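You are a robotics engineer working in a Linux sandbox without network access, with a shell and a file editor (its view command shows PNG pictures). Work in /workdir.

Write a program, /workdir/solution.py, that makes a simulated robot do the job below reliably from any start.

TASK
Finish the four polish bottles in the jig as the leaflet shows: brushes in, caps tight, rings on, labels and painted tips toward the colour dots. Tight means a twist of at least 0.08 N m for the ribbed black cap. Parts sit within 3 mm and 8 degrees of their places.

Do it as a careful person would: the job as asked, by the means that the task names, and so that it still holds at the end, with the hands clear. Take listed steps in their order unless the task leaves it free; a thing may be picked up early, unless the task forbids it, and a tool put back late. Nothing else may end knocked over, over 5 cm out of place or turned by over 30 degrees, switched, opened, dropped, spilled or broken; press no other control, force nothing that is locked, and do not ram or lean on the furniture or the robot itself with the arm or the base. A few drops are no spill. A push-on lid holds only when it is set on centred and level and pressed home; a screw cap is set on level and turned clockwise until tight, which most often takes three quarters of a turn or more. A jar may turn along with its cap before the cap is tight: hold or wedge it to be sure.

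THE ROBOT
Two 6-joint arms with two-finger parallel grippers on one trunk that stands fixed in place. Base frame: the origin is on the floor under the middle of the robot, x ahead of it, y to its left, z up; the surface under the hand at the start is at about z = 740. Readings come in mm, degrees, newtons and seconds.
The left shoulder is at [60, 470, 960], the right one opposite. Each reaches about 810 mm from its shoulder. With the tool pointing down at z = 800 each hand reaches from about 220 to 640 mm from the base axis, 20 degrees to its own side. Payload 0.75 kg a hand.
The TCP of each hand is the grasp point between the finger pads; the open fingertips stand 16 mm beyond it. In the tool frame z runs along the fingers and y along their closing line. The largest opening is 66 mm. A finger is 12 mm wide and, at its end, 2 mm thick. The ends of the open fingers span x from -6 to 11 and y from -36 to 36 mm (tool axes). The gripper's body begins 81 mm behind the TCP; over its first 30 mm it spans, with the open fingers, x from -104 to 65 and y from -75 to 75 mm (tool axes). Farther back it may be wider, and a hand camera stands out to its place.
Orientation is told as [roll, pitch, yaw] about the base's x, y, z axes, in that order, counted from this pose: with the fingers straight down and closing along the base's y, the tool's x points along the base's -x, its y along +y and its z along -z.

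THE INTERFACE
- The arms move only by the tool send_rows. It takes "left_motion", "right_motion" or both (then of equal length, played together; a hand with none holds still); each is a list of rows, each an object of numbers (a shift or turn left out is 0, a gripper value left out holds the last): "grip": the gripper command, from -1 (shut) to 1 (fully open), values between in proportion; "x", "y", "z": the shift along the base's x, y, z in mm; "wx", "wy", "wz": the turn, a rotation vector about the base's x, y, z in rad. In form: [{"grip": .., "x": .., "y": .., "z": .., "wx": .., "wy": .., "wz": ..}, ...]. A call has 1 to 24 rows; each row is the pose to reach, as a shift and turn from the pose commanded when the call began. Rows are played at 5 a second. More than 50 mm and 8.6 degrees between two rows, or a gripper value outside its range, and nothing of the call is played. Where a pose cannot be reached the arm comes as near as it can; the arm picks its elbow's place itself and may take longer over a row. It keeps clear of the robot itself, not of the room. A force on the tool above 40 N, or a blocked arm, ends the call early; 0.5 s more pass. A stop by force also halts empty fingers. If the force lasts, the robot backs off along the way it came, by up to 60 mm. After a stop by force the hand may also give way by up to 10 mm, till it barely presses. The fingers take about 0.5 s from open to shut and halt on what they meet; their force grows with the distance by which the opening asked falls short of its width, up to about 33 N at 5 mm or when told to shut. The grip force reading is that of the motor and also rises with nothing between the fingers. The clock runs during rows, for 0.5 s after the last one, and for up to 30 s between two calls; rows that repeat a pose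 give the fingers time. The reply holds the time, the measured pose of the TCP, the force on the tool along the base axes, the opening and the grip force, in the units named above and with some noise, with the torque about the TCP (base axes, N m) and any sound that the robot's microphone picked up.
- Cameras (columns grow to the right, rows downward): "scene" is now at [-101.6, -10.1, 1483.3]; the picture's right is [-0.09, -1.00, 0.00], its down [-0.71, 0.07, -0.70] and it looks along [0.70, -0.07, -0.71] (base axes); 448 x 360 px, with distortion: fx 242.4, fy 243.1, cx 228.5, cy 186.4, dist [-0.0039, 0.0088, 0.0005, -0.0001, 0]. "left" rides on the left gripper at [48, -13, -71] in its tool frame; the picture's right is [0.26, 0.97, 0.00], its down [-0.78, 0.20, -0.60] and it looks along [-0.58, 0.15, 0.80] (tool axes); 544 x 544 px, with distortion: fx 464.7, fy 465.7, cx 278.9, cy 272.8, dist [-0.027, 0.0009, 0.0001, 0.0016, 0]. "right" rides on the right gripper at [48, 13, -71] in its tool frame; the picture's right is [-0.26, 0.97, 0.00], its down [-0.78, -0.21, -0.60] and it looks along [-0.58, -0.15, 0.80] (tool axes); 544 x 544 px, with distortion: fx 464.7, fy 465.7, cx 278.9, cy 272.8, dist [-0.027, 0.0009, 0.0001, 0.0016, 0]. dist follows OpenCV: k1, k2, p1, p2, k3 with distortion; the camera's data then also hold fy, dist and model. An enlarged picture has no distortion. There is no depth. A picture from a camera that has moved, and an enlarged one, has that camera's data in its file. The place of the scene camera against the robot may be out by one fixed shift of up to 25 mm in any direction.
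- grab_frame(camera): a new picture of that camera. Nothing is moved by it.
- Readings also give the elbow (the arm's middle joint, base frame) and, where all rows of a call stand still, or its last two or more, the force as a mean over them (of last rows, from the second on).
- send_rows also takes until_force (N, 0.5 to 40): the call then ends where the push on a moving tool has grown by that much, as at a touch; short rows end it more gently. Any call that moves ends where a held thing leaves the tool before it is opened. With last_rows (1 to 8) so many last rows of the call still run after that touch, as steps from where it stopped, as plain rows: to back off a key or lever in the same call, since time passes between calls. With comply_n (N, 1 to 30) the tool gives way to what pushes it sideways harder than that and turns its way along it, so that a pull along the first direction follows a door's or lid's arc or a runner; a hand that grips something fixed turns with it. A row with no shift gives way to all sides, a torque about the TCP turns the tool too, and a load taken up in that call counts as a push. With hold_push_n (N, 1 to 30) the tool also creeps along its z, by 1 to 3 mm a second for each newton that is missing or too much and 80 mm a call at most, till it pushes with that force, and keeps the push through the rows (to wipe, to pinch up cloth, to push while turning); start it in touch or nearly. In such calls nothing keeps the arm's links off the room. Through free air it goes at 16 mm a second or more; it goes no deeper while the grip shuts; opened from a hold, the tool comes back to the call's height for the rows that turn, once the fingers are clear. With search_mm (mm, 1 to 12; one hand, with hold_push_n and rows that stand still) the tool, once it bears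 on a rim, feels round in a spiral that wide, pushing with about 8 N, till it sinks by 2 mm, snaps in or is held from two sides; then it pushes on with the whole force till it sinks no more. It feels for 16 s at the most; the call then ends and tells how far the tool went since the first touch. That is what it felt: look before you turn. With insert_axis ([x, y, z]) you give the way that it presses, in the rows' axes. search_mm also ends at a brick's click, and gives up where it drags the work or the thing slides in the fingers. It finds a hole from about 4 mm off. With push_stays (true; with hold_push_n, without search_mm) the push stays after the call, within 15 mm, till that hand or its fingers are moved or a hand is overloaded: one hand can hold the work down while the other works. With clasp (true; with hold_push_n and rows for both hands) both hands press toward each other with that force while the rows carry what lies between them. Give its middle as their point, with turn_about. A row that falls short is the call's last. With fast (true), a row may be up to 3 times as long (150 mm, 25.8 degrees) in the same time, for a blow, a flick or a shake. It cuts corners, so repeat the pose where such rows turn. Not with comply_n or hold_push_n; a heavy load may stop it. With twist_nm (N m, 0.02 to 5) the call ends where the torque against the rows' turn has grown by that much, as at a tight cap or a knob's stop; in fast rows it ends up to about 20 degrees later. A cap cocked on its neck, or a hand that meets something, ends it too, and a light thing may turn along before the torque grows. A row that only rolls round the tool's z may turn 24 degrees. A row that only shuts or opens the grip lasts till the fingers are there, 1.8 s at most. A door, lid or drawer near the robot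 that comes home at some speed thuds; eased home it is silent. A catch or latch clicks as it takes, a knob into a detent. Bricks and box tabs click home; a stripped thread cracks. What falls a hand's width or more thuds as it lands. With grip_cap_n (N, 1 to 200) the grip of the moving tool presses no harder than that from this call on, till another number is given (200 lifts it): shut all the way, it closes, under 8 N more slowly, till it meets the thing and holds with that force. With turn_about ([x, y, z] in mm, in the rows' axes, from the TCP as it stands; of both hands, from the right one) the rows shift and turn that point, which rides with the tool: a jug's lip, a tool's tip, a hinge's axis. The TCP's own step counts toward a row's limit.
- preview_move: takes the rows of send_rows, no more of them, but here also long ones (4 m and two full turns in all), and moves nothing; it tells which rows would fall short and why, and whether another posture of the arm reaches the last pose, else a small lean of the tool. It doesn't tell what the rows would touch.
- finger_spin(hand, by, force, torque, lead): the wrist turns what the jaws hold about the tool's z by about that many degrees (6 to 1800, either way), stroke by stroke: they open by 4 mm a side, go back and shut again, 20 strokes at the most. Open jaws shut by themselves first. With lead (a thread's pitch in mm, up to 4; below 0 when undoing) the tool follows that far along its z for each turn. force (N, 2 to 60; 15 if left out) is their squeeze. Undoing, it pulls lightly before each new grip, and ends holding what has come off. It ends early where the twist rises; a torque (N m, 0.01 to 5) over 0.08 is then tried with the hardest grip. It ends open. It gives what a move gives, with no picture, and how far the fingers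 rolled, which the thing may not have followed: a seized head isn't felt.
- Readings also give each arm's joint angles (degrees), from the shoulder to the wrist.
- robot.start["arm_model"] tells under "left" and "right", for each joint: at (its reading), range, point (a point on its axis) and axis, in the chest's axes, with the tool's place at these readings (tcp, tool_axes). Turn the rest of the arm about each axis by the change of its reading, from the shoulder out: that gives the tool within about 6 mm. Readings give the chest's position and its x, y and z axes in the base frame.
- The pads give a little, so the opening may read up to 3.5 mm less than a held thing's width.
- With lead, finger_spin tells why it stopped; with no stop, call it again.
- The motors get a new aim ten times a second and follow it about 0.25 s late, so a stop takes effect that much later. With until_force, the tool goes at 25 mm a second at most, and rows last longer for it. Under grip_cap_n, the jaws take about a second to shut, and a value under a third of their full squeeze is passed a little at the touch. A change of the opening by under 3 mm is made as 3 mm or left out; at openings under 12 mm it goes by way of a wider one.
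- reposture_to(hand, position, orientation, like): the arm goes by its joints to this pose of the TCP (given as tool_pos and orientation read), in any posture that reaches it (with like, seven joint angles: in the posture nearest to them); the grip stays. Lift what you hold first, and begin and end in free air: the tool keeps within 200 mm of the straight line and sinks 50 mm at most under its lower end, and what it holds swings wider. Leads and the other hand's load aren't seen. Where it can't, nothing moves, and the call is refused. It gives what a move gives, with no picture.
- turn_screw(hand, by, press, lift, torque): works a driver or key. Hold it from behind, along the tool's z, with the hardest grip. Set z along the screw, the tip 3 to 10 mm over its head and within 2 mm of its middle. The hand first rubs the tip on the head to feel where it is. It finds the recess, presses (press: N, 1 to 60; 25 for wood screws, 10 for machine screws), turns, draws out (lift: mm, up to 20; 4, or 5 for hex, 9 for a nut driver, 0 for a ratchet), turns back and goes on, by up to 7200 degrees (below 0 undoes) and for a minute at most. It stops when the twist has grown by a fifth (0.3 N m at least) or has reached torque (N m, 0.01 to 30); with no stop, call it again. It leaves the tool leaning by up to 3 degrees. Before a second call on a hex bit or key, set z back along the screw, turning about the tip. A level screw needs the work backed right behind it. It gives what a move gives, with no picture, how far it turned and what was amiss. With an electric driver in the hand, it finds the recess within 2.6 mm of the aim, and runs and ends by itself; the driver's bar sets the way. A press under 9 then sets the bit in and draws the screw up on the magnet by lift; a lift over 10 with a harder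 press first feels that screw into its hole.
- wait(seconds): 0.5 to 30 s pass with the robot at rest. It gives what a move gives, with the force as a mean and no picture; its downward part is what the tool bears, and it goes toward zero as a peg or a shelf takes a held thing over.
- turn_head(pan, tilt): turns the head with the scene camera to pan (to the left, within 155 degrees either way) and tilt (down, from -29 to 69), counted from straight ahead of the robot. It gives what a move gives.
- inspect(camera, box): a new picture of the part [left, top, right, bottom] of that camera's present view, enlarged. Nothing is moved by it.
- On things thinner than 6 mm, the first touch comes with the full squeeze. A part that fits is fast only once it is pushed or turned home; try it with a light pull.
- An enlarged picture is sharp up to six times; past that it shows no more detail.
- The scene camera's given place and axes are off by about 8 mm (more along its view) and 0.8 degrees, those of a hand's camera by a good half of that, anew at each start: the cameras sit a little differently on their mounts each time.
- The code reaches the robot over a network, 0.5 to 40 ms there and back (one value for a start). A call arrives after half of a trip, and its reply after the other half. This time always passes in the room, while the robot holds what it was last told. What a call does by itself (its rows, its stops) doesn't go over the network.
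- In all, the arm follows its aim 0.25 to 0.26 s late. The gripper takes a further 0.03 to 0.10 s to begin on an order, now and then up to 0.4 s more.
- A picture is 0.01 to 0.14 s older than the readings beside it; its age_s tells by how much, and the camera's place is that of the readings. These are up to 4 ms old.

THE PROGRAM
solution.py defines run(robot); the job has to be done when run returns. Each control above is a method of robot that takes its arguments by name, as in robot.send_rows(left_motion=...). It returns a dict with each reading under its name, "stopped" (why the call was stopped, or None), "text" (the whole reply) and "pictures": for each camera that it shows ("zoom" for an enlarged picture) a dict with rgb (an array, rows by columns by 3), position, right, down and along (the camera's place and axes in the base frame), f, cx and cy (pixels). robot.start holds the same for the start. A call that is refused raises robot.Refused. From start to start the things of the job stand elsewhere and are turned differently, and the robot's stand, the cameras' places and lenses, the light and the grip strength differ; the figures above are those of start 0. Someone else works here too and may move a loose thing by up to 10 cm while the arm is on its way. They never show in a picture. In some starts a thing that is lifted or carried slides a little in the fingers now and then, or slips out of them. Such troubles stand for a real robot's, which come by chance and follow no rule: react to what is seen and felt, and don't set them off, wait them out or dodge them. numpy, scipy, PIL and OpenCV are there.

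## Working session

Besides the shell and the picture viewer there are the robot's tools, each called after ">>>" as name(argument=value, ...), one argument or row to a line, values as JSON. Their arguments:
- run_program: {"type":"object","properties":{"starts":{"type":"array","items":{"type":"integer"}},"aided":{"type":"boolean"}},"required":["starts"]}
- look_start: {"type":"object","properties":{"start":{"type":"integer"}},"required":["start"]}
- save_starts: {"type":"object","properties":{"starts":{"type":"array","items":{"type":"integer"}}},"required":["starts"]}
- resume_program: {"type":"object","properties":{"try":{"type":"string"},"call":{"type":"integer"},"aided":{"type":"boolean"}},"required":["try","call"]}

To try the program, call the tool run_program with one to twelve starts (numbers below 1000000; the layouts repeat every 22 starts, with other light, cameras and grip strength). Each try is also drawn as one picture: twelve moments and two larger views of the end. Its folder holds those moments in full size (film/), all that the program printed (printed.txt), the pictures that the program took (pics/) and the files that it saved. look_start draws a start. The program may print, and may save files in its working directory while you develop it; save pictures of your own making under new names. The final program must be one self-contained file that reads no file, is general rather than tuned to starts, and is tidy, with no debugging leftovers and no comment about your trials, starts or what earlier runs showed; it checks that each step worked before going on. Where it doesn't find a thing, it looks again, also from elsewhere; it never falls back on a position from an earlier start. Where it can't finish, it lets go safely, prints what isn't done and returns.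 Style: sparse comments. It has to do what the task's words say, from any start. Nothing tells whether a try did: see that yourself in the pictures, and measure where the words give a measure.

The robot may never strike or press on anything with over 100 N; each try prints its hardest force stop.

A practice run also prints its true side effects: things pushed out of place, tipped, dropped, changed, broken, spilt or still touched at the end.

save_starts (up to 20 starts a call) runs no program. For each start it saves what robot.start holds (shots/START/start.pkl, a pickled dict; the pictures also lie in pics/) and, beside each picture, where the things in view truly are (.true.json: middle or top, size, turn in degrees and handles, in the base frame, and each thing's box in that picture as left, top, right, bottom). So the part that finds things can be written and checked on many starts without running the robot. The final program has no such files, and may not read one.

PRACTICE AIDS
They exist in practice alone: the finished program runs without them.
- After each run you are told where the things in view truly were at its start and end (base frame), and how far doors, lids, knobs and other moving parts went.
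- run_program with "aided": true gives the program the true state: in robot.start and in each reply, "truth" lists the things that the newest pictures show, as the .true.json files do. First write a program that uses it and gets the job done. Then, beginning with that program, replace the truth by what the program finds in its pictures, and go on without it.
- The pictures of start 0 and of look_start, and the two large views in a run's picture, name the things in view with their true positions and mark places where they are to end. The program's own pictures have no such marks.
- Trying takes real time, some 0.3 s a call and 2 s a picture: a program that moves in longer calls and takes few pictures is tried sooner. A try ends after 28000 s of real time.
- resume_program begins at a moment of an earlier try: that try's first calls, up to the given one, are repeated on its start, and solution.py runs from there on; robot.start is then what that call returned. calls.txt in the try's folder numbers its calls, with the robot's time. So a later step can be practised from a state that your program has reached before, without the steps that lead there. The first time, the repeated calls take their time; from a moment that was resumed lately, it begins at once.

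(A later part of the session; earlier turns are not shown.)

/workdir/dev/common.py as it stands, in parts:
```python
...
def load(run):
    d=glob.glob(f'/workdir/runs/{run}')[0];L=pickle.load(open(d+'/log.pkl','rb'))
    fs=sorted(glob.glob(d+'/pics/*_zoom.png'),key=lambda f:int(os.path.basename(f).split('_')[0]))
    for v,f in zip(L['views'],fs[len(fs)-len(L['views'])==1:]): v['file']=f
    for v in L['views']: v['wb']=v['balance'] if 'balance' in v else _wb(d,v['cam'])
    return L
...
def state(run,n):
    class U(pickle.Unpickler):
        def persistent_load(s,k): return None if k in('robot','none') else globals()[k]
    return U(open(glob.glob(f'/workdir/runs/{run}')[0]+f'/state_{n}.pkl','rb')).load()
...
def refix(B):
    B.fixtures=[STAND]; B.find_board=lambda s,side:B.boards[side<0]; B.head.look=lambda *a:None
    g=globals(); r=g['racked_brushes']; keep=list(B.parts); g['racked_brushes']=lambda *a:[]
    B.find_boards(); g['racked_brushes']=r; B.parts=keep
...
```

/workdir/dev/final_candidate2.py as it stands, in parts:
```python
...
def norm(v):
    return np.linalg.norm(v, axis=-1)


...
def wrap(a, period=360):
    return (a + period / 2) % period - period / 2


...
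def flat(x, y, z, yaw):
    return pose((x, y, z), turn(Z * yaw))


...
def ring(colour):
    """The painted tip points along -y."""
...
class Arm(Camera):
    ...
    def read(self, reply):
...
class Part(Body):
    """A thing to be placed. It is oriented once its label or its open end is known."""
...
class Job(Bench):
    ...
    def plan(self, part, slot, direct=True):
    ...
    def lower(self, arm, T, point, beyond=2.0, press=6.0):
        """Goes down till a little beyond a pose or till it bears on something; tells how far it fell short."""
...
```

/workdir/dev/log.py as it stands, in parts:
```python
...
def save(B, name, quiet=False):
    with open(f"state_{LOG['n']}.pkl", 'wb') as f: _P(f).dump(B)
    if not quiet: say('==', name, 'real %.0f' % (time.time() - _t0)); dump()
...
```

```bash
cd /workdir && sed -n 300,600p src/60_job.py
```

```text
        """Turns a ring on its bottle till its tip points the right way."""
        for _ in range(2):
            by = wrap(heading(self.jig.T[:3, 0]) - heading((arm.tool() @ arm.held)[:3, 0]))
            arm.nudge(np.r_[0, 0, 0, Z * by], arm.held[:3, 3], int(abs(by) / 5) + 1)
        self.leave(arm, slot)

    def insert(self, arm, slot):
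        """Lowers the held part into its place and lets it go."""
        kind = arm.load.kind
        above = Z * (STROKES[kind] + 4)
        for count in range(3):
            aside = self.random.choice(circle(1.3, 0, 8)) * (count * arm.load.tries > 0)
            tool = shifted(self.take_aim(arm, slot, above), aside)
            point = apply(arm.held, Z * ENDS[kind])
            arm.line(shifted(tool, above + Z * 10), hold=0)
            arm.settle(shifted(tool, above), point)
            short = self.lower(arm, tool, point)
            for _ in range(3):
                if SNAGS[kind][0] < short < SNAGS[kind][1] and not arm.dropped():
                    self.rock(arm, tool, point)
                    short = self.lower(arm, tool, point)
            if short < SHORTFALLS[kind] or arm.dropped():
                return self.leave(arm, slot)
            arm.line(shifted(tool, above + Z * 10))
        raise Trouble(f"the {kind} does not go in")

    def sight_seated(self, view, part, goal):
        """The fit of a part at its place; a ring may point any way."""
        tries = [(goal, reach) for reach in (2, 5)]
        tries += [(goal @ pose(R=turn(Z * spin)), 3) for spin in around(12) if part.kind == "ring"]
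        cov = spread(1, 1, 3, 3, 3, 12 if part.kind == "ring" else 3)
        return max((Fit([view], part.shape, T, cov, self.things(part), reach) for T, reach in tries),
                   key=lambda fit: fit.evidence if part.kind == "ring" else fit.score)

    def confirm(self, part):
        """Looks whether a part sits in its place and faces the right way; if not, it counts as loose again."""
        arm, views, sightings = self.nearer(part.at), [], []
        front = -self.jig.T[None, :3, 1] if part.kind == "bottle" else None
        slant = 10 if part.kind == "ring" else 42  # from the side, a ring's tip blends in with its bottle
        for _ in range(3):
            views.append(self.watch(arm, part, views, front, slant))
            base = self.sight_stack(views[-1], part.slot)
            if base is None:
                continue
            goal = self.goals(part.kind, part.slot, base)[0]
            fit = self.sight_seated(views[-1], part, goal)
            sightings.append((fit, views[-1]))
            if fit.score < 0.55 or (part.kind != "brush" and (fit.count < 18 or fit.cov[5, 5] > 2)):
                continue
            off = gap(fit.T, goal)
            if part.kind == "ring" and abs(off[5]) > 3:
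                break
            facing = part.kind != "bottle" or (abs(off[5]) < 4 and self.faces_front(views[-1], part, fit.T))
            if facing and norm(off[:3]) < 2.3 and norm(off[3:5]) < 6:
                part.done = True
                return
        if not sightings:
            raise Trouble("the jig has moved")
        fit, view = max(sightings, key=lambda sighting: sighting[0].evidence)
        if fit.score < 0.55 or part.kind == "brush":
            self.doubt(part)
        level = levelled(part.shape, fit.T)
        part.slot, part.T, part.views = None, fit.T if level is None else level, [view]
        part.located = part.oriented = part.kind == "ring"
        raise Trouble(f"the {part.kind} does not sit right")

    def doubt(self, part):
        """Looks elsewhere for a part that does not show in its place. If it is not found, it gets another check."""
        self.parts.remove(part)
        self.lost, part.tries, known = part.at[:2], part.tries + 1, list(self.parts)
        self.survey(part.kind)
        for other in [other for other in self.parts if other not in known and not other.racked]:
            self.attempt(self.locate, other)
        (self.parts if self.missing(part.kind) and part.tries < 3 else self.doubted).append(part)
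        raise Trouble(f"the {part.kind} does not show in its place")

    # ---- screwing the caps down

    def sight_cap(self, view, cap):
        """The place of a cap's bottle in a picture and the pose of the cap, which may be cocked."""
        base = self.sight_stack(view, cap.slot)
        if base is None:
            raise Trouble("the jig has moved")
        at = base[:3, 3]
        guesses = [pose(at + Z * height) for height in (31, 38)]
        guesses += [moved(pose(at + Z * (39 + lean / 4)), np.r_[0, 0, 0, axis], at + Z * (21 + lean / 4))
                    for lean in (11, 21, 31) for axis in circle(lean, 0, 3 + lean // 2)]
        fits = [Fit([view], CAP, T, spread(1, 1, 3, 4, 4, 1), self.things(cap), 3) for T in guesses]
        fit = max(fits, key=lambda fit: fit.score - angle(fit.T[:3, 2], Z) / 250)
        if fit.score < 0.45:
            self.doubt(cap)
        return at, fit.T

    def grip_cap(self, arm, at, roll):
        """Rolls the open fingers back and shuts them on the cap."""
        arm.set_opening(36, 2)
        arm.roll(roll - arm.q[5])
        arm.nudge(np.r_[(at - apply(arm.tool(), Z * 8)) * 0.7, 0, 0, 0])
        arm.set_opening(0, 3)
        if abs(arm.opening - 19) > 3:
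            raise Trouble("the fingers missed the cap")

    def stroke(self, arm, idle):
        """Turns the cap till the wrist's range ends or the twist rises; tells the second highest rise."""
        rises = []
        while arm.q[5] < (160 if rises else 140) and len(rises) < 7:
            if not arm.roll(6 if rises else 16, sink=0 if rises else 0.15):
                raise Trouble(f"the {arm.name} arm was stopped: {arm.stopped}")
            rise = arm.twist - np.median(idle)
            if rises or rise > 1.3 * TIGHT:
                rises.append(rise)
            else:
                idle.append(arm.twist)
        return sorted(rises + [0.0, 0.0])[-2]

    def screw(self, arm, at):
        """Straightens the cap with two pinches and turns it till the fingers slide on it; tells the twist."""
        idle, twists = [], [0.0]
        for _ in range(5):
            arm.roll(6)
            idle.append(arm.twist)
        for roll in (20, -70):
            self.grip_cap(arm, at, roll)
        for _ in range(7):
            self.grip_cap(arm, at, -158)
            twists.append(self.stroke(arm, idle))
            if max(twists) > 2 * TIGHT or np.sum(np.array(twists) > TIGHT) == 3:
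                break
        arm.set_opening(36, 2)
        return max(twists)

    def tighten(self, cap):
        arm = self.nearer(cap.at)
        axes = aim(heading(cap.at - arm.shoulder), 0, 30 * cap.tries)
        arm.set_opening(66, 1)
        self.go(arm, arm.joints(pose(cap.at + Z * 58, axes)))
        base, seen = self.sight_cap(arm.look(), cap)
        at, cocked = base + Z * 41, angle(seen[:3, 2], Z) > 12
        if cocked:
            axes = turn(Z * wrap(heading(seen[:3, 2]) - heading(axes[:, 1]), 180)) @ axes
            arm.line(pose(at + Z * 50, axes))
        arm.settle(pose(at + Z * 38, axes), Z * 8, within=1.0)
        if not arm.line(pose(at + Z * 8, axes), 6, free=False):
            raise Trouble("the hand met something")
        if cocked:
            arm.set_opening(22, 3)
        twist = self.screw(arm, at)
        self.lift(arm, 50)
        base, seen = self.sight_cap(self.watch(arm, cap), cap)
        if twist < 1.5 * TIGHT or seen[2, 3] - base[2] > 34:
            raise Trouble("the cap is not tight")
        cap.done, cap.seat = True, shifted(cap.seat, -Z * THREAD)
        self.put_jig(self.jig.T)

    # ---- the whole job

    def fetch(self, kind, slot):
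        """A loose part for a slot; if none is known, it is looked for."""
        tone = shape_of(kind, slot).tone
        for look in (None, self.survey, self.search, self.reconsider):
            if look:
                look(kind)
            loose = [part for part in self.parts if (part.kind, part.colour, part.slot) == (kind, tone, None)]
            if loose:
                return min(loose, key=lambda part: (part.tries, norm(part.at - self.nearer(part.at).shoulder)))
        self.parts += [part for part in self.doubted if (part.kind, part.slot) == (kind, slot)][-1:]
        raise Trouble(f"no {kind} is in sight")

    def advance(self, kind, slot):
        """Does the next thing that brings a part to its place."""
        part = self.placed(kind, slot)
        if part:
            return self.tighten(part) if kind == "cap" else self.confirm(part)
        arm = next((arm for arm in self.arms if arm.load), None)
        if arm:
            arm.load.tries += 1
            if arm.load.oriented and arm.load.tries % 3:
                return self.insert(arm, slot)
            arm.load.oriented = False
            return self.set_down(arm)
        part = self.fetch(kind, slot)
        part.tries += 1
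        if not part.located:
            self.locate(part)
        move = self.plan(part, slot)
        seated = kind == "ring" and move.final and norm(part.at - move.target[:3, 3]) < 8
        if seated:
            move.reach, move.grasp = shifted(move.reach, Z * 2.5), shifted(move.grasp, Z * 2.5)
        self.grasp(part, move)
        part.tries = 0
        if seated:
            return self.twirl(move.arm, slot)
        self.lift(move.arm, lift_of(part))
        return self.insert(move.arm, slot) if move.final else self.set_down(move.arm, move.target)

    def secure(self, cap):
        """Moves a cap that leans on the rack to the bare table, before a jog can make it roll away."""
        self.locate(cap)
        if leans(cap):
            move = self.plan(cap, 0, direct=False)
            self.grasp(cap, move)
            self.lift(move.arm, lift_of(cap))
            self.set_down(move.arm, move.target)

    def recover(self):
        """Gets the hands free and up, and finds the jig and what has slipped out."""
        fallen = []
        for arm in self.arms:
            if arm.dropped():
                self.lost = (arm.tool() @ arm.held)[:2, 3]
                fallen.append(arm.load.kind)
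                self.parts.remove(arm.load)
                arm.load = None
            if not arm.load and 3 < arm.opening < 56 and arm.grip < -0.9:
                arm.set_opening(arm.opening + 10)
            if arm.tool()[2, 3] < TABLE + 110:
                arm.line(arm.tool(raised(arm, arm.q, 55)))
        before = self.jig.T
        self.find_jig(self.jig.at[:2])
        for kind in fallen:
            self.survey(kind)
        if norm(gap(self.jig.T, before)) > 15 and not any(arm.load for arm in self.arms):
            self.bring_jig()

    def attempt(self, action, *arguments):
        try:
            action(*arguments)
            return True
        except (Trouble, ValueError) as trouble:
            self.trouble = trouble
            return False

    def finished(self, kind, slot):
        return getattr(self.placed(kind, slot), "done", False)

    def work(self):
        for action in (self.prepare, self.bring_jig):
            if not any(self.attempt(action) for _ in range(4)):
                return
        for cap in list(filter(leans, self.parts)):
            if not self.attempt(self.secure, cap):
                self.attempt(self.recover)
                self.empty_hands()
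        slots = list(range(4))
        for kind in STEPS:
            tries, slot = dict.fromkeys(slots, 0), None
            while pending := [slot for slot in slots if not self.finished(kind, slot) and tries[slot] < 24]:
                if slot not in pending or not (self.placed(kind, slot) or any(arm.load for arm in self.arms)):
                    slot = min(pending, key=lambda slot: tries[slot] // 3)
                tries[slot] += 1
                if not self.attempt(self.advance, kind, slot):
                    tries[slot] += 1
                    any(self.attempt(self.recover) for _ in range(3))
            self.empty_hands()
            slots = [slot for slot in slots if self.finished(kind, slot)]

    def empty_hands(self):
        for arm in self.arms:
            for _ in range(3):
                if arm.load and not self.attempt(self.set_down, arm):
                    self.attempt(self.recover)


def run(robot):
    job = Job(robot)
    job.work()
    job.empty_hands()
    for arm in job.arms:
        job.attempt(job.park, arm)
    undone = [f"{kind} of the {colour} place" for kind in STEPS for slot, colour in enumerate(COLOURS)
              if not job.finished(kind, slot)]
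    print(f"Not done ({job.trouble}): {', '.join(undone)}." if undone else "All four bottles are finished.")
```

```bash
cd /workdir && cat src/30_arm.py; sed -n 60,187p src/10_shapes.py
```

```text
# ------------------------------------------------------- cameras and arms

def picture_pose(picture):
    axes = np.array([picture[name] for name in ("right", "down", "along")], float).T
    return pose(picture["position"], Rotation.from_matrix(axes).as_matrix())


class Camera:
    """Subclasses tell where it is, given the errors found so far."""

    def __init__(self, robot, name, sigmas):
        self.robot, self.name, self.sigmas = robot, name, np.array(sigmas, float)
        self.errors, self.cov = np.zeros(len(sigmas)), np.diag(self.sigmas ** 2)
        self.lens = robot.start["pictures"][name]
        self.size = np.array(self.lens["rgb"].shape[1::-1])
        self.balance, self.q = white_balance(self.lens["rgb"]), None

    def screens(self):
        return []

    def pixel(self, point):
        p = apply(inv(self.place(self.q)), point)
        return self.lens["f"] * p[..., :2] / np.maximum(p[..., 2:], 1) + (self.lens["cx"], self.lens["cy"])

    def look(self, at=None, span=None):
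        """The whole view, or the part of it that shows a ball of that radius."""
        corner, size = np.zeros(2), self.size
        if at is not None:
            depth = max(apply(inv(self.place(self.q)), at)[2], 1)
            size = self.size * np.clip(2 * span * self.lens["f"] / depth / self.size.min(), 1 / 6, 1)
            corner = np.clip(self.pixel(at) - size / 2, 0, self.size - size)
        box = [int(v) for v in np.round(np.r_[corner, corner + size])]
        picture = self.robot.inspect(camera=self.name, box=box)["pictures"]["zoom"]
        view = View(picture["rgb"] * self.balance, picture["f"], (picture["cx"], picture["cy"]),
                    self.place(self.q), self.screens(), self.slop)
        view.camera, view.q = self, self.q
        return view

    def doubt(self, q, about):
        """Covariance of the pose that a thing at that place seems to have."""
        J = self.jacobian(q, about)
        return J @ self.cov @ J.T + self.jitter(q, about)

    def jitter(self, q, about):
        J = np.hstack([slides(np.eye(3)), screws(np.eye(3), self.place(q)[:3, 3], about)])
        return J @ spread(0.4, 0.4, 0.4, *[self.wobble] * 3) @ J.T


class Head(Camera):
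    wobble, slop = 0.02, 4.0

    def __init__(self, robot):
        super().__init__(robot, "scene", [15, 15, 15, 0.8, 0.8, 0.8])
        self.given = picture_pose(self.lens)

    def place(self, q):
        return moved(self.given, self.errors)

    def jacobian(self, q, about):
        return np.hstack([slides(np.eye(3)), screws(np.eye(3), self.place(q)[:3, 3], about)])


PAD = np.array([3.4, 0.0, 12.0])
LENS = np.array([48.05, 0.0, -70.95])
FRICTION = np.array([0.27, 0.68, 0.42, 0.12, 0.15, 0.27])
RUN_UP = np.array([0.4, 1.2, 0.6, 1.0, 1.2, 0.8])
GIVE = np.array([0.0, 0.16, 0.15, 0.75, 0.35, 0.0])


def sag(q):
    """How far the command has to lead each joint to bear the arm's weight."""
    T, places, axes = chain(q)
    links = ((1, 0.8, places[2] / 2), (2, 0.7, (places[2] + places[3]) / 2),
             (5, 0.9, places[3] + 90 * T[:3, 2] - 5 * T[:3, 0]))
    lean = np.cross(Z, axes)
    return GIVE * 9.81e-3 * sum(mass * np.sum((centre - places) * lean, 1) * (np.arange(6) <= last)
                                for last, mass, centre in links)


class Arm(Camera):
    """Its errors: six joint offsets, a shift of the shoulder, a step of the camera on its mount."""
    wobble, slop = 0.15, 1.5

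    def __init__(self, robot, name):
        super().__init__(robot, name, [1.5, 1.5, 1.5, 3, 3, 3, 6, 6, 4, 4, 4, 4, 0.5, 0.5, 0.5])
        self.side = 1 if name == "left" else -1
        self.shoulder = np.array([60.0, 470.0 * self.side, 960.0])
        self.read(robot.start)
        self.slack, self.grip, self.sighted = np.zeros(6), 1.0, False
        self.load = self.held = None
        self.order, self.spindle = self.lead(self.q), 0 * Z
        axes = self.nominal(self.q)[:3, :3].T @ picture_pose(self.lens)[:3, :3]
        self.given = pose(LENS - Y * 12.72 * self.side, axes)

    def read(self, reply):
        R = Rotation.from_euler("xyz", reply[self.name + "_orientation"], degrees=True).as_matrix() @ DOWN
        q = joints_for(pose(np.array(reply[self.name + "_tool_pos"]) - self.shoulder, R))
        told = np.array(reply[self.name + "_joint angles"])[[0, 1, 3, 4, 5, 6]]
        told = told * ((-1, 1, 1, -1, 1, -1) if self.side > 0 else 1)
        self.q = q if np.all(np.abs(q - told) < 1.5) else told
        self.opening = reply[self.name + "_opening"]
        self.force, self.twist = reply[self.name + "_contact_force"], reply[self.name + "_moment"][2]
        self.stopped = reply.get("stopped")

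    def nominal(self, q):
        return shifted(chain(q)[0], self.shoulder)

    def lead(self, q):
        return self.nominal(q + sag(q) + FRICTION * self.slack)

    def tool(self, q=None):
        return shifted(self.nominal((self.q if q is None else q) + self.errors[:6]), self.errors[6:9])

    def joints(self, T):
        """NaN where out of reach, or where the elbow would swing out to the side, toward the wall."""
        q = joints_for(shifted(T, -self.shoulder - self.errors[6:9])) - self.errors[:6]
        swing, lean = np.radians(q[..., :1]), np.radians(q[..., 1:2])
        outward = self.side * np.sin(swing) * (UPPER_ARM[0] * np.cos(lean) + UPPER_ARM[2] * np.sin(lean))
        return np.where(outward < 55, q, np.nan)

    def mount(self):
        return moved(self.given, self.errors[9:])

    def place(self, q):
        return self.tool(q) @ self.mount()

    def jacobian(self, q, about):
        T, places, axes = chain(q + self.errors[:6])
        return np.hstack([screws(axes, places + self.shoulder + self.errors[6:9], about), slides(np.eye(3)),
                          slides(T[:3, :3].T), screws(T[:3, :3].T, self.place(q)[:3, 3], about)])

    def screens(self):
        return [Body(fingers(self.opening), self.tool())]

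    def dropped(self):
        return self.load is not None and self.opening < 3

    def play(self, orders, grips=None, **options):
        """Sends commanded poses, split up as far as the limits on rows ask."""
        rows, last = [], self.order
        for i, order in enumerate(orders):
            step = gap(order, last)
            count = int(max(norm(step[:3]) / 48, norm(step[3:]) / 8.3)) + 1
            rows += [(moved(last, step * k / count), self.grip if grips is None else grips[i])
                     for k in range(1, count + 1)]
            last = order
        for first in range(0, len(rows), 24):
            batch = rows[first:first + 24]
            steps = [gap(order, self.order) * np.r_[1, 1, 1, [np.pi / 180] * 3] for order, _ in batch]
            motion = [dict(zip(("x", "y", "z", "wx", "wy", "wz", "grip"), map(float, (*step, grip))))
                      for step, (_, grip) in zip(steps, batch)]
            try:
                self.read(self.robot.send_rows(**{self.name + "_motion": motion}, **options))
            except self.robot.Refused as refusal:
                raise Trouble(f"a move was refused: {refusal}")
            self.order, self.grip = batch[-1]
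            if self.stopped:
                self.slack = np.zeros(6)
                self.order, self.spindle = self.lead(self.q), 0.1 * Z
                return False
        return True

    def anchor(self):
        """Reckons the commanded pose anew after a free move; the spindle averages what these tell of its z axis."""
        order = self.lead(self.q)
        self.order, self.spindle = order, 0.95 * order[:3, :3].T @ self.order[:3, :3] @ self.spindle + Z

    def follow(self, path, free=True, hold=1, **options):
        """Runs through joint angles, leading each joint by its friction and its sag."""
        orders, last = [], self.q
        for q in path:
            slack = np.where(np.abs(q - last) > 0.02, np.sign(q - last), self.slack)
            reverses, self.slack = any(slack[:3] != self.slack[:3]), slack
            orders += [self.lead(last)] * (reverses and not orders) + [self.lead(q)]
            last = q
        done = self.play(orders + orders[-1:] * hold, **options)
        if self.dropped():
            raise Trouble(f"the {self.load.kind} has slipped out")
        if free and done:
            self.anchor()
        return done

    def line(self, T, pace=8.0, **options):
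        """Moves the tool straight to a pose, by that many millimetres a row."""
        start = self.tool()
        step = gap(T, start)
        shares = np.linspace(0, 1, int(max(norm(step[:3]) / pace, norm(step[3:]) / 5)) + 2)[1:]
        path = self.joints(np.array([moved(start, step * share) for share in shares]))
        path = path[np.isfinite(path).all(1)]
        if len(path) < 0.6 * len(shares):
            raise Trouble("out of reach")
        return self.follow(path, **options)

    def miss(self, T, point=PAD):
        return gap(T, self.tool(), apply(self.tool(), point))

    def push(self):
        """By how many millimetres the command lies lower than the last free move has needed."""
        return self.lead(self.q)[2, 3] - self.order[2, 3]

    def nudge(self, step, point=PAD, rows=1):
        about = apply(self.order, point)
        return self.play([moved(self.order, step * (k + 1) / rows, about) for k in range(rows)])

    def roll(self, by, pace=8.0, sink=0.0, **options):
        """Turns the last joint alone; clockwise from above for a hand that points down."""
        step = np.r_[-Z * sink, self.order[:3, :3] @ unit(self.spindle) * by]
        count = int(abs(by) / pace + 0.99)
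        return self.play([moved(self.order, step * (k + 1) / count) for k in range(count)], **options)

    def settle(self, T, point=PAD, onward=-Z, within=0.6, tries=5):
        """Runs up to a pose, each joint from the side on which it will go on, till friction leaves little miss."""
        trend = self.joints(shifted(T, onward * 15)) - self.joints(T)
        self.slack, mark = np.where(trend < -0.05, -1.0, 1.0), T
        for count in range(tries):
            q = self.joints(mark)
            if not np.isfinite(q).all():
                raise Trouble("out of reach")
            lags = [RUN_UP + 2 * FRICTION] * 2 + [RUN_UP * k for k in (0.6, 0.3, 0, 0)]
            if not self.play([self.lead(q - self.slack * lag) for lag in lags]):
                raise Trouble("the hand met something")
            miss = self.miss(T, point)
            if norm(np.cross(miss[:3], onward)) < within * (1 + 0.15 * count) and norm(miss[:3]) < 2.5:
                break
            mark = moved(mark, miss * (0.6, 0.6, 0.6, 0.3, 0.3, 0.3), apply(mark, point))
        self.anchor()

    def sweep(self, *corners, pace=40.0):
        """Joint angles along a path through the corners, easing in and out."""
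        corners = np.array([self.q, *corners])
        lengths = np.max(np.abs(np.diff(corners, axis=0)) * (10, 10, 7, 5, 5, 5), 1) + 1e-6
        run = np.r_[0, np.cumsum(lengths)]
        count = int(run[-1] / pace + 2)
        pace_of = np.minimum(1, np.minimum(np.arange(count) + 1, count - np.arange(count) - 0.6) / 2.5)
        at = np.cumsum(pace_of) / pace_of.sum() * run[-1]
        return np.stack([np.interp(at, run, corners[:, j]) for j in range(6)], 1)

    def set_opening(self, opening, hold=3, **options):
        self.play([self.order] * (1 + hold), [np.clip(opening / 33 - 1, -1, 1)] * (1 + hold), **options)


class Calibration:
    """Finds the errors of arms and cameras from pictures of the fingers and of flat things."""

    def __init__(self, cameras):
        self.cameras, self.sightings, self.places, self.marks = cameras, [], [], {}

    def mark(self, body):
        """From now on the body counts as a landmark that lies at a new place."""
        self.marks[body] = len(self.places)
        self.places.append(body.T)

    def add(self, view, fit, body=None):
        """Takes in a fit of a landmark or, with none given, of the fingers."""
        rough = 0.8 if fit.shape.name == "board" else 0.15
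        cov = np.linalg.inv(fit.info + np.eye(6) * 1e-4) + spread(rough, rough, rough, 0.1, 0.1, 0.1)
        seen = inv(view.T) @ fit.T
        self.sightings.append((view.camera, view.q, seen, cov, self.marks.get(body)))
        self.solve()
        view.renew()
        fit.T = view.T @ seen
        if body:
            body.T = self.places[self.marks[body]]

    def solve(self):
        ends = np.cumsum([0] + [len(camera.errors) for camera in self.cameras])
        spans = {camera: slice(a, b) for camera, a, b in zip(self.cameras, ends, ends[1:])}
        sigmas = np.concatenate([camera.sigmas for camera in self.cameras] + [[1e3] * 3] * len(self.places))
        level = np.eye(6)[:, [0, 1, 5]]
        for _ in range(3):
            H = np.diag(sigmas ** -2.0)
            g = H @ np.concatenate([camera.errors for camera in self.cameras] + [np.zeros(3)] * len(self.places))
            for camera, q, seen, cov, index in self.sightings:
                seen = camera.place(q) @ seen
                about = seen[:3, 3]
                J = np.zeros((6, len(sigmas)))
                J[:, spans[camera]] = camera.jacobian(q, about)
                if index is None:
                    J[:, spans[camera]][:, :9] = 0
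                    miss = -gap(camera.tool(q), seen)
                else:
                    J[:, ends[-1] + 3 * index:][:, :3] = -level
                    miss, cov = -gap(self.places[index], seen), cov + camera.jitter(q, about)
                W = np.linalg.inv(cov)
                W /= np.sqrt(1 + miss @ W @ miss / 12)
                H += J.T @ W @ J
                g += J.T @ W @ miss
            step = -np.linalg.solve(H, g)
            for camera, span in spans.items():
                camera.errors, camera.cov = camera.errors + step[span], np.linalg.inv(H[span, span])
            self.places = [moved(T, level @ d) for T, d in zip(self.places, step[ends[-1]:].reshape(-1, 3))]


class Mark:
    """A closed line on a face, with the tone to its left; a bore's rim shows only through its window."""

    def __init__(self, points, facing=Z, tone=None, step=2.0, window=None):
        points = np.asarray(points, float)
        sides = np.roll(points, -1, 0) - points
        counts = np.maximum(1, np.round(norm(sides) / step)).astype(int)
        self.points = np.vstack([p + s * ((np.arange(n) + 0.5) / n)[:, None]
                                 for p, s, n in zip(points, sides, counts)])
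        self.along = np.repeat(unit(sides), counts, 0)
        self.facing, self.tone, self.window = np.asarray(facing, float), tone, window


class Shape:
    """Solids and marks, with the attitudes in which the thing may be found."""

    def __init__(self, name, solids, marks=(), step=1.5, attitudes=()):
        self.name, self.solids, self.marks, self.step = name, solids, list(marks), step
        self.attitudes, self.tone = attitudes, solids[0].tone
        self.points = np.vstack([s.points for s in solids])
        self.radius = norm(self.points).max()
        self.surface = np.vstack([solid.surface() for solid in solids]) if len(attitudes) else self.points


class Body:
    """A shape with its pose and the covariance of that pose."""

    def __init__(self, shape, T, cov=None):
        self.shape, self.T = shape, T
        self.cov = spread(5, 5, 5, 5, 5, 5) if cov is None else cov

    @property
    def at(self):
        return self.T[:3, 3]


def square(x, y, a, b, z):
    return [(x - a, y - b, z), (x + a, y - b, z), (x + a, y + b, z), (x - a, y + b, z)]


JIG_TOP = TABLE + 25
POCKET_DEPTH = 16.0
POCKETS = np.array([((i - 1.5) * 72, 3, 0) for i in range(4)])
BOTTLE_SEATS = POCKETS + Z * (24 - POCKET_DEPTH)
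SEATS = {"bottle": 0.0, "brush": 11.4, "cap": 38.0, "ring": 17.0}
DOTS = POCKETS + (-18, -26, 0)
JIG = Shape("jig", [Solid(block((-150, 150), (-33, 33), (-25, 0)), traced=False, rooted=True)],
            [Mark(square(0, 0, 150, 33, 0), step=5)]
            + [Mark(square(x, y, 14.85, 14.85, 0), step=3.3) for x, y, _ in POCKETS]
            + [Mark(circle(6.9, 0, 20, dot), tone=colour) for dot, colour in zip(DOTS, COLOURS)])


def attitudes(*groups):
    return np.array([turn(Z * azimuth) @ turn(Y * tilt) @ turn(Z * spin)
                     for tilts, azimuths, spins in groups for tilt, azimuth, spin in grid(tilts, azimuths, spins)])


def around(step, end=360):
    return np.arange(0, end, step)


BOTTLE_ATTITUDES = attitudes(([0], around(10, 90), [0]), ([90], around(12), [0]),
                             ([22, 48, 70], around(20), [0, 30, 60]))
RING_ATTITUDES = attitudes(([0, 180], around(15), [0]), ([25], around(60), around(20)),
                           ([90], around(20), [16, 164]))
LABEL = np.array([(-10, -14.2, -6.6), (10, -14.2, -6.6), (10, -14.2, 7.4), (-10, -14.2, 7.4)])


def bottle(colour, labelled=False):
    """The label is on its -y face."""
    solids = [Solid(block((-14, 14), (-14, 14), (-24, 12), 3), colour), Solid(lathe((6.2, 12.5), (6.2, 24)), "white")]
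    marks = [Mark(circle(4.2, 24, 16))] + [Mark(LABEL, -Y, "white")] * labelled
    return Shape("bottle", solids, marks, attitudes=BOTTLE_ATTITUDES)


def ring(colour):
    """The painted tip points along -y."""
    edge = ((5.4, -14), (6.3, -16.5), (6.8, -20), (6.5, -29), (5.1, -32.4), (2.7, -35.2), (0.6, -36.6), (0, -14))
    nail = [(side * x, y, 5.4 - 3.4 * (x / 6.8) ** 2) for x, y in edge for side in (-1, 1)]
    marks = [Mark(circle(10.9, z)[::-1], tone=colour, window=(10.9, -z)) for z in (-5, 5)]
    return Shape("ring", [Solid(lathe((14, -5), (14, 5)), colour), Solid(nail, colour)], marks,
                 attitudes=RING_ATTITUDES)


CAP = Shape("cap", [Solid(lathe((9.9, -18), (9.9, 15.4), (8.9, 18)), "black")],
            [Mark(circle(8.9, 18, 16)), Mark(circle(6.6, -18, 16)[::-1], -Z, "black")],
            attitudes=attitudes(([0], [0], [0]), ([90], around(10, 180), [0]), ([68], around(20), [0])))
BRUSH = Shape("brush", [Solid(lathe((4.5, 14.1), (4.5, 25), (3.75, 26)), "white"),
                        Solid(lathe((6, 12.6), (6, 14.1)), "white"),
                        Solid(lathe((3.7, 12.6), (3.7, 9.6), (1.5, 5.6)), "white"),
                        Solid(lathe((1.5, 5.6), (1.5, -14.4)), "white"),
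                        Solid(lathe((1.5, -14.4), (2.4, -22.7), (1.5, -26)), "black")],
              step=1.0, attitudes=attitudes(([85], around(8), [0])))
BRISTLES = Z * -20.5
BOTTLE_BOARD = Shape("board", [Solid(block((-135, 135), (-75, 75), (-8, 0), 1), "wood", rooted=True)], step=6)
BRUSH_BOARD = Shape("board", [Solid(block((-135, 135), (-70, 70), (-8, 0), 1), "wood", rooted=True),
                              Solid(block((-125, 125), (21, 51), (0, 42)), "wood", traced=False)],
                    [Mark(square(0, 36, 125, 15, 42), step=6)], step=6)
RACK_HOLES = np.array([(x, 36, 29.4) for x in (-99, -33, 33, 99)])


def finger(side, opening):
    h = opening / 2
    corners = np.vstack([grid((-1.6, 8.4), (h, h + 1.8), (16,)), grid((-28.6, 28), (h + 7.5,), (-60,)),
                         grid((-25, 23.6), (h + 35.3,), (-60,))])
    return corners * (1, side, 1)


def fingers(opening):
    return Shape("fingers", [Solid(finger(side, opening), "black") for side in (-1, 1)])


HAND_BODY = np.vstack([skin((-30, 30), (-78, 78), (-105, -78), 24), skin((40, 68), (-27, 27), (-100, -70), 24),
                       skin((-115, -30), (-27, 27), (-145, -100), 30), circle(42, -150, 8), circle(42, -210, 8),
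                       grid(range(-108, -40, 13), range(-24, 25, 12), [-90])])


def finger_points(opening):
    points = []
    for side in (-1, 1):
        tip, root = finger(side, opening).reshape(2, 2, 2, 3)
        root = root.swapaxes(0, 1)
        for z in (16, 11, 6, 0, -7, -15, -24, -35, -48, -60):
            back, front = tip + (root - tip) * (16 - z) / 76
            points += [back + (front - back) * k for k in np.linspace(0, 1, 4)]
    return np.vstack(points)
```

```bash
cd /workdir && cat dev/mv.py; cat dev/track.py | head -40; ls shots | head -50 | tr '\n' ' '; ls shots/0 shots/0/pics; python3 -c "
import json
d=json.load(open('shots/0/pics/000_scene.true.json'))
print(type(d)); print(json.dumps(d)[:1500])"; ls runs | tail -40 | tr '\n' ' '; df -h /workdir | tail -1
```

```text
import sys
exec(open('/workdir/dev/common.py').read())
L=load(sys.argv[1]+'*')
for n,k,r in L['moves']:
    if int(sys.argv[2])<=n<=int(sys.argv[3]):
        a='left' if 'left_motion' in k else 'right'
        m=k[a+'_motion']
        print(n,a,'d',np.round([m[c] for c in 'xyz'],1),'g%.1f'%m['grip'],'pos',r[a+'_tool_pos'],r[a+'_orientation'],'F',r[a+'_contact_force'],'M',r[a+'_moment'],'op',r[a+'_opening'],(r.get('stopped') or '')[:50])
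# track RUN name : when the true places of things changed
exec(open('/workdir/dev/common.py').read())
L=load(sys.argv[1]);seen=[]
for i,v in enumerate(L['views']):
    for t in v['truth'] or []:
        if sys.argv[2] in t['name']:
            c=np.array(t['centre'])
            if all(n!=t['name'] or norm(c-s)>4 for n,s in seen): seen.append((t['name'],c));print(i,v['n'],v['cam'],v['tag'],t['name'],t['centre'],t['yaw'],t['tilt'])
0 1 10 11 12 13 14 15 16 17 18 19 2 20 21 3 4 5 6 7 8 9 shots/0:
pics
start.pkl

shots/0/pics:
000_left.json
000_left.png
000_left.true.json
000_right.json
000_right.png
000_right.true.json
000_scene.json
000_scene.png
000_scene.true.json
<class 'dict'>
{"time_s": 0.0, "things": [{"name": "capping jig", "centre": [527.0, 71.0, 752.0], "size": [300.0, 66.0, 25.0], "yaw": -37.0, "tilt": 0, "foot_top_z": [740.0, 765.0], "box": [163, 182, 221, 237]}, {"name": "square pink bottle", "centre": [625.0, 238.0, 772.0], "size": [28.0, 28.0, 48.0], "yaw": 152.0, "tilt": 0, "foot_top_z": [748.0, 796.0], "box": [148, 181, 159, 192]}, {"name": "pink swatch ring", "centre": [542.0, 348.0, 753.0], "size": [28.0, 50.0, 11.0], "yaw": -90.0, "tilt": 0, "foot_top_z": [748.0, 759.0], "box": [119, 201, 128, 212]}, {"name": "square teal bottle", "centre": [477.0, 272.0, 772.0], "size": [28.0, 28.0, 48.0], "yaw": -90.0, "tilt": 0, "foot_top_z": [748.0, 796.0], "box": [134, 210, 145, 222]}, {"name": "teal swatch ring", "centre": [713.0, 373.0, 753.0], "size": [28.0, 50.0, 11.0], "yaw": -60.0, "tilt": 20, "foot_top_z": [738.0, 768.0], "box": [121, 174, 128, 178]}, {"name": "square purple bottle", "centre": [702.0, 277.0, 772.0], "size": [28.0, 28.0, 48.0], "yaw": 101.0, "tilt": 0, "foot_top_z": [748.0, 796.0], "box": [143, 168, 151, 180]}, {"name": "purple swatch ring",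 "centre": [476.0, 348.0, 753.0], "size": [28.0, 50.0, 11.0], "yaw": -90.0, "tilt": 0, "foot_top_z": [748.0, 759.0], "box": [116, 214, 124, 226]}, {"name": "square orange bottle", "centre": [623.0, 296.0, 772.0], "size": [28.0, 28.0, 48.0], "yaw": 150.0, "tilt": 0, "foot_top_z": [748.0, 796.0], "box": [133, 182, 145, 194]}, {"name": "bottle brush", "centre": [675.0, -209.0, 778.0], "siz
046_start133 046_start134 046_start135 046_start137 046_start138 047_start139 047_start140 047_start141 047_start142 047_start143 047_start144 047_start145 047_start146 047_start147 047_start148 047_start149 047_start150 048_start151 048_start152 048_start153 048_start154 048_start155 048_start156 048_start157 048_start158 048_start159 048_start160 048_start164 048_start165 049_start2000 049_start2001 049_start2002 049_start2003 049_start2004 049_start2005 049_start2006 049_start2007 049_start2008 049_start2009 049_start2010 /dev/vda        252G   21G   61G  26% /
```

```bash
cd /workdir && cat > dev/jumps.py <<'E'
exec(open('/workdir/dev/common.py').read())
for d in sorted(glob.glob('/workdir/runs/04[0-8]_*')+glob.glob('/workdir/runs/03[5-9]_*')):
    if not os.path.exists(d+'/log.pkl'): continue
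    L=pickle.load(open(d+'/log.pkl','rb'))
    last={};out=[]
    for i,v in enumerate(L['views']):
        names=[t['name'] for t in v['truth'] or []]
        for t in v['truth'] or []:
            if not any(k in t['name'] for k in ('ring','square','jig')) or names.count(t['name'])>1: continue
            c=np.array(t['centre'])
            if t['name'] in last:
                c0,y0,t0=last[t['name']]
                if 25<norm((c-c0)[:2])<112 and abs(c[2]-c0[2])<12 and c[2]<780 and c0[2]<780 and c0[0]>430 and 'jig' not in t['name']:
                    out.append(f"{t['name']} n{v['n']} {c0.round()}->{c.round()} d{norm((c-c0)[:2]):.0f} dyaw {wrap(t['yaw']-y0):.0f}")
            last[t['name']]=(c,t['yaw'],t['tilt'])
    if any(v['truth'] for v in L['views']): print(os.path.basename(d),'; '.join(out))
E
python3 dev/jumps.py 2>&1 | cut -c1-260
```

```text
035_start0 
035_start18 
035_start2 purple swatch ring n1254 [620. 365. 753.]->[571. 335. 753.] d57 dyaw -4
035_start4 
036_start13 
036_start18 
036_start5 
036_start6 
036_start7 
036_start8 
037_start10 
037_start11 
037_start12 purple swatch ring n1298 [476. 348. 753.]->[546. 282. 753.] d96 dyaw 18
037_start14 
037_start15 square teal bottle n227 [493. 257. 772.]->[521. 304. 772.] d55 dyaw -2
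037_start9 
038_start10 
038_start16 
038_start17 
038_start19 
038_start20 purple swatch ring n144 [478. 327. 753.]->[540. 329. 754.] d62 dyaw -1
038_start21 purple swatch ring n1209 [478. 349. 753.]->[578. 354. 753.] d100 dyaw 0
040_start10 
040_start13 
040_start20 
040_start8 square purple bottle n170 [713. 203. 754.]->[660. 177. 754.] d59 dyaw -119
041_start100 
041_start101 
041_start102 
041_start103 square teal bottle n224 [493. 257. 772.]->[521. 303. 772.] d54 dyaw 2
041_start104 
041_start105 teal swatch ring n1191 [707. 363. 756.]->[727. 410. 745.] d51 dyaw 24
041_start106 
041_start107 
042_start108 
042_start109 
042_start110 
042_start111 
042_start112 
042_start113 pink swatch ring n118 [551. 301. 753.]->[569. 279. 753.] d28 dyaw -2
042_start114 
042_start115 
043_start114 
043_start116 
043_start117 
043_start118 
043_start119 
043_start120 
043_start121 
043_start136 
044_start122 
044_start123 
044_start124 
044_start125 
044_start126 
044_start127 
044_start128 
044_start129 
044_start130 purple swatch ring n148 [478. 327. 753.]->[507. 335. 753.] d30 dyaw -5
044_start131 
046_start1017 
046_start1019 
046_start132 
046_start133 square teal bottle n12 [477. 272. 772.]->[494. 297. 772.] d30 dyaw -2
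046_start134 orange swatch ring n220 [538. 385. 754.]->[561. 447. 745.] d66 dyaw 12
046_start135 
046_start137 
046_start138 
047_start139 
047_start140 
047_start141 purple swatch ring n1091 [528. 392. 751.]->[507. 475. 745.] d86 dyaw -16
047_start142 
047_start143 
047_start144 
047_start145 
047_start146 teal swatch ring n1200 [674. 348. 753.]->[661. 288. 753.] d61 dyaw -4
047_start147 square purple bottle n148 [703. 288. 772.]->[673. 293. 772.] d30 dyaw -1
047_start148 
047_start149 
047_start150 
048_start151 
048_start152 
048_start153 
048_start154 
048_start155 square orange bottle n106 [543. 272. 772.]->[561. 297. 772.] d31 dyaw -4
048_start156 
048_start157 
048_start158 
048_start159 square pink bottle n121 [493. 342. 772.]->[466. 356. 772.] d30 dyaw 6
048_start160 
048_start164 
048_start165 purple swatch ring n1321 [476. 348. 753.]->[478. 275. 753.] d73 dyaw 1
```

```bash
cd /workdir && python3 - <<'E'
import json
for s in range(22):
    d=json.load(open(f'shots/{s}/pics/000_scene.true.json'))['things']
    far=[(t['name'],t['centre'][:2],t['yaw'],t['tilt']) for t in d if any(k in t['name'] for k in('ring','square','black cap')) and t['centre'][0]>660]
    oth=[(t['name'],t['centre'],t['size']) for t in d if any(k in t['name'].lower() for k in('leaflet','board','rack','tray'))]
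    print(s,far, oth if s<3 else '')
print(sorted({t['name'] for t in d}))
E
```

```text
0 [('teal swatch ring', [713.0, 373.0], -60.0, 20), ('square purple bottle', [702.0, 277.0], 101.0, 0)] [('bottle board', [576.0, 310.0, 744.0], [150.0, 270.0, 8.0]), ('brush board', [576.0, -245.0, 765.0], [140.0, 270.0, 50.0])]
1 [('teal swatch ring', [686.0, 369.0], 0.0, 0), ('square purple bottle', [669.0, 243.0], -24.0, 0)] []
2 [('pink swatch ring', [673.0, 313.0], 88.0, 0), ('teal swatch ring', [708.0, 381.0], -9.0, 21)] []
3 [('teal swatch ring', [674.0, 348.0], -90.0, 0)] 
4 [('orange swatch ring', [690.0, 277.0], -25.0, 0), ('ribbed black cap', [675.0, -281.0], -90.0, 0)] 
5 [('teal swatch ring', [680.0, 329.0], 56.0, 0), ('ribbed black cap', [675.0, -281.0], -90.0, 0)] 
6 [('square purple bottle', [705.0, 300.0], 171.0, 0), ('square orange bottle', [707.0, 354.0], 112.0, 0)] 
7 [('teal swatch ring', [704.0, 276.0], 8.0, 0)] 
8 [('square purple bottle', [713.0, 203.0], 27.0, 90)] 
9 [('teal swatch ring', [682.0, 376.0], 150.0, 0)] 
10 [('teal swatch ring', [716.0, 375.0], 164.0, 35), ('square purple bottle', [704.0, 254.0], -42.0, 0)] 
11 [('teal swatch ring', [691.0, 396.0], -135.0, 29), ('square purple bottle', [675.0, 272.0], -90.0, 0)] 
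12 [('teal swatch ring', [674.0, 360.0], -99.0, 0), ('square orange bottle', [675.0, 259.0], -25.0, 0)] 
13 [('teal swatch ring', [717.0, 377.0], 170.0, 29), ('square purple bottle', [682.0, 202.0], -84.0, 90), ('ribbed black cap', [675.0, -281.0], -90.0, 0)] 
14 [('teal swatch ring', [674.0, 348.0], -90.0, 0), ('square purple bottle', [706.0, 198.0], 117.0, 90), ('ribbed black cap', [675.0, -281.0], -90.0, 0)] 
15 [('teal swatch ring', [667.0, 397.0], 177.0, 28), ('square purple bottle', [703.0, 288.0], -120.0, 0)] 
16 [('teal swatch ring', [723.0, 341.0], 55.0, 28), ('square purple bottle', [675.0, 272.0], -90.0, 0), ('ribbed black cap', [675.0, -281.0], -90.0, 0)] 
17 [('square pink bottle', [670.0, 274.0], -5.0, 0), ('teal swatch ring', [707.0, 363.0], -80.0, 28)] 
18 [('square purple bottle', [734.0, 281.0], -21.0, 0)] 
19 [('teal swatch ring', [674.0, 348.0], -90.0, 0), ('square purple bottle', [675.0, 272.0], -90.0, 0)] 
20 [('square pink bottle', [669.0, 300.0], -144.0, 0), ('square purple bottle', [731.0, 253.0], 91.0, 49)] 
21 [('teal swatch ring', [692.0, 364.0], 14.0, 0)] 
['bottle board', 'bottle brush', 'capping jig', 'orange swatch ring', 'pink swatch ring', 'purple swatch ring', 'ribbed black cap', 'square orange bottle', 'square pink bottle', 'square purple bottle', 'square teal bottle', 'teal swatch ring']
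```

View /workdir/runs/049_start2010/film.png

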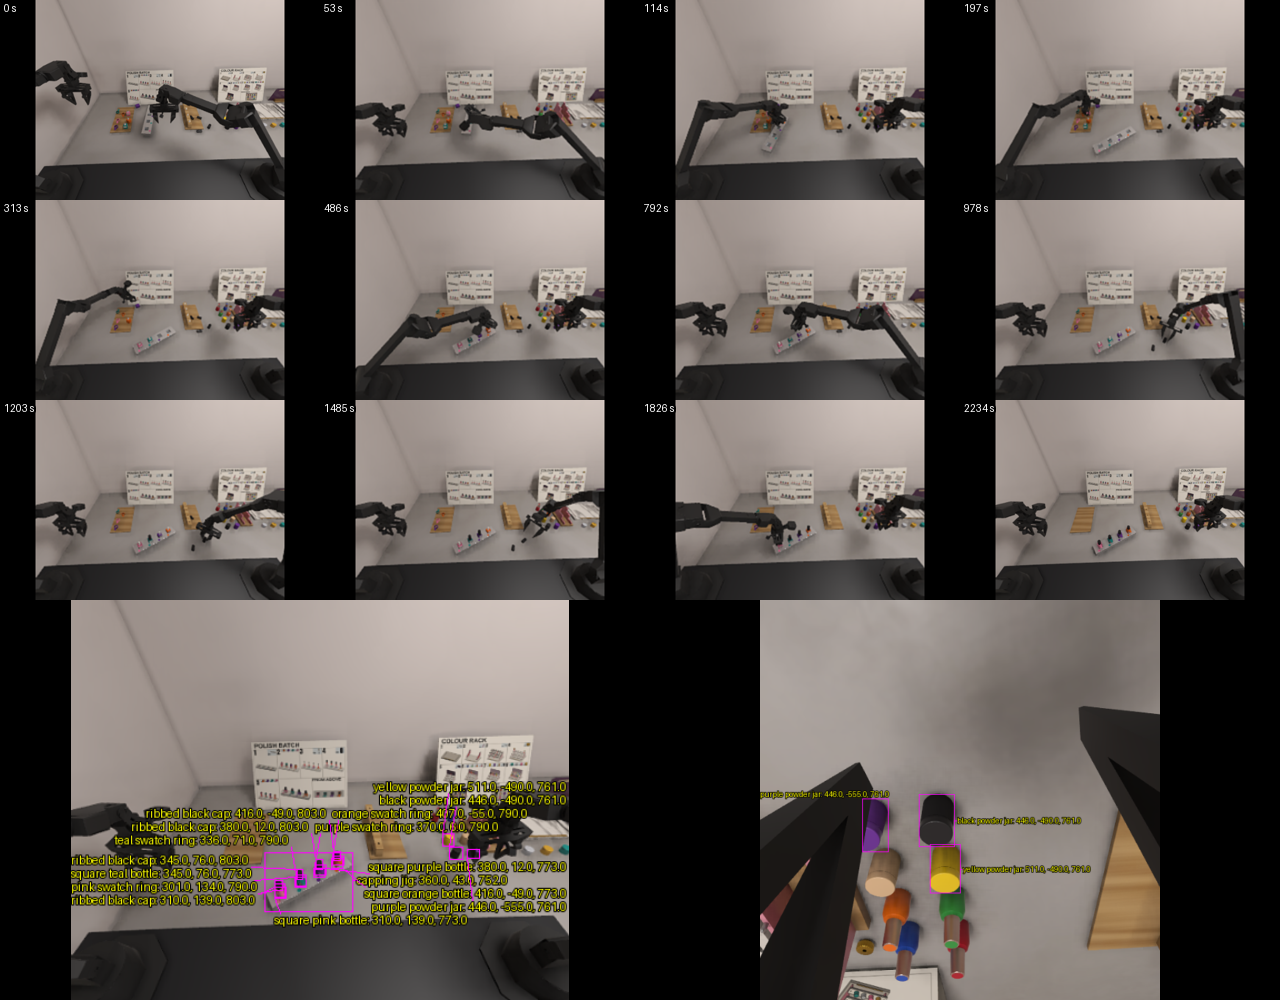

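```bash
cd /workdir && cat > dev/farmap.py <<'E'
exec(open('/workdir/dev/common.py').read())
B=state('037_start10',441); B.doubted=[]
B.parts=[p for p in B.parts if p.slot is not None or p.racked]
B.boards[0].T=flat(576,310,748,0); B.boards[1].T=flat(576,-245,748,0); refix(B)
for a in B.arms: a.errors*=0
for y in (360,380,410,450):
    row=[]
    for x in (740,755,770,785,800,815):
        s=''
        for yaw in range(0,360,45):
            p=Part(ring('teal'),flat(x,y,745,yaw)); B.parts.append(p)
            try: m=B.plan(p,1); s+='F' if m.final else 's'
            except Trouble: s+='.'
            B.parts.remove(p)
        row.append(f'{x}:{s}')
    print(y,' '.join(row),flush=True)
E
time python3 dev/farmap.py
```

```text
360 740:ssFFFFss 755:.s...F.s 770:........ 785:........ 800:........ 815:........
380 740:ssFFsFFs 755:ssFFsFss 770:sssssFss 785:........ 800:........ 815:........
410 740:sssFsFFs 755:sssFsFFs 770:sssssFss 785:........ 800:........ 815:........
450 740:ssFFsFFs 755:ssFFsFFs 770:sssssFFs 785:........ 800:........ 815:........
real	1m4.942s
user	0m59.807s
sys	0m5.119s
```

```bash
cd /workdir && python3 - <<'E'
from PIL import Image, ImageDraw
import glob, json, os
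ids=[1228,1234,1237,1379,1382,1385,1388,1391,1393,1395,1398,1401]
out=Image.new('RGB',(4*420,3*420))
d=ImageDraw.Draw(out)
for i,n in enumerate(ids):
    f=f'runs/049_start2002/pics/{n}_zoom.png'
    im=Image.open(f); j=json.load(open(f[:-4]+'.json'))
    out.paste(im.resize((420,420)),((i%4)*420,(i//4)*420))
    d.text(((i%4)*420+3,(i//4)*420+3), os.path.basename(f)[:4]+' '+str([round(x) for x in j['position']]), fill='yellow')
out.save('m2.png')
E
```

```text
(no output)
```

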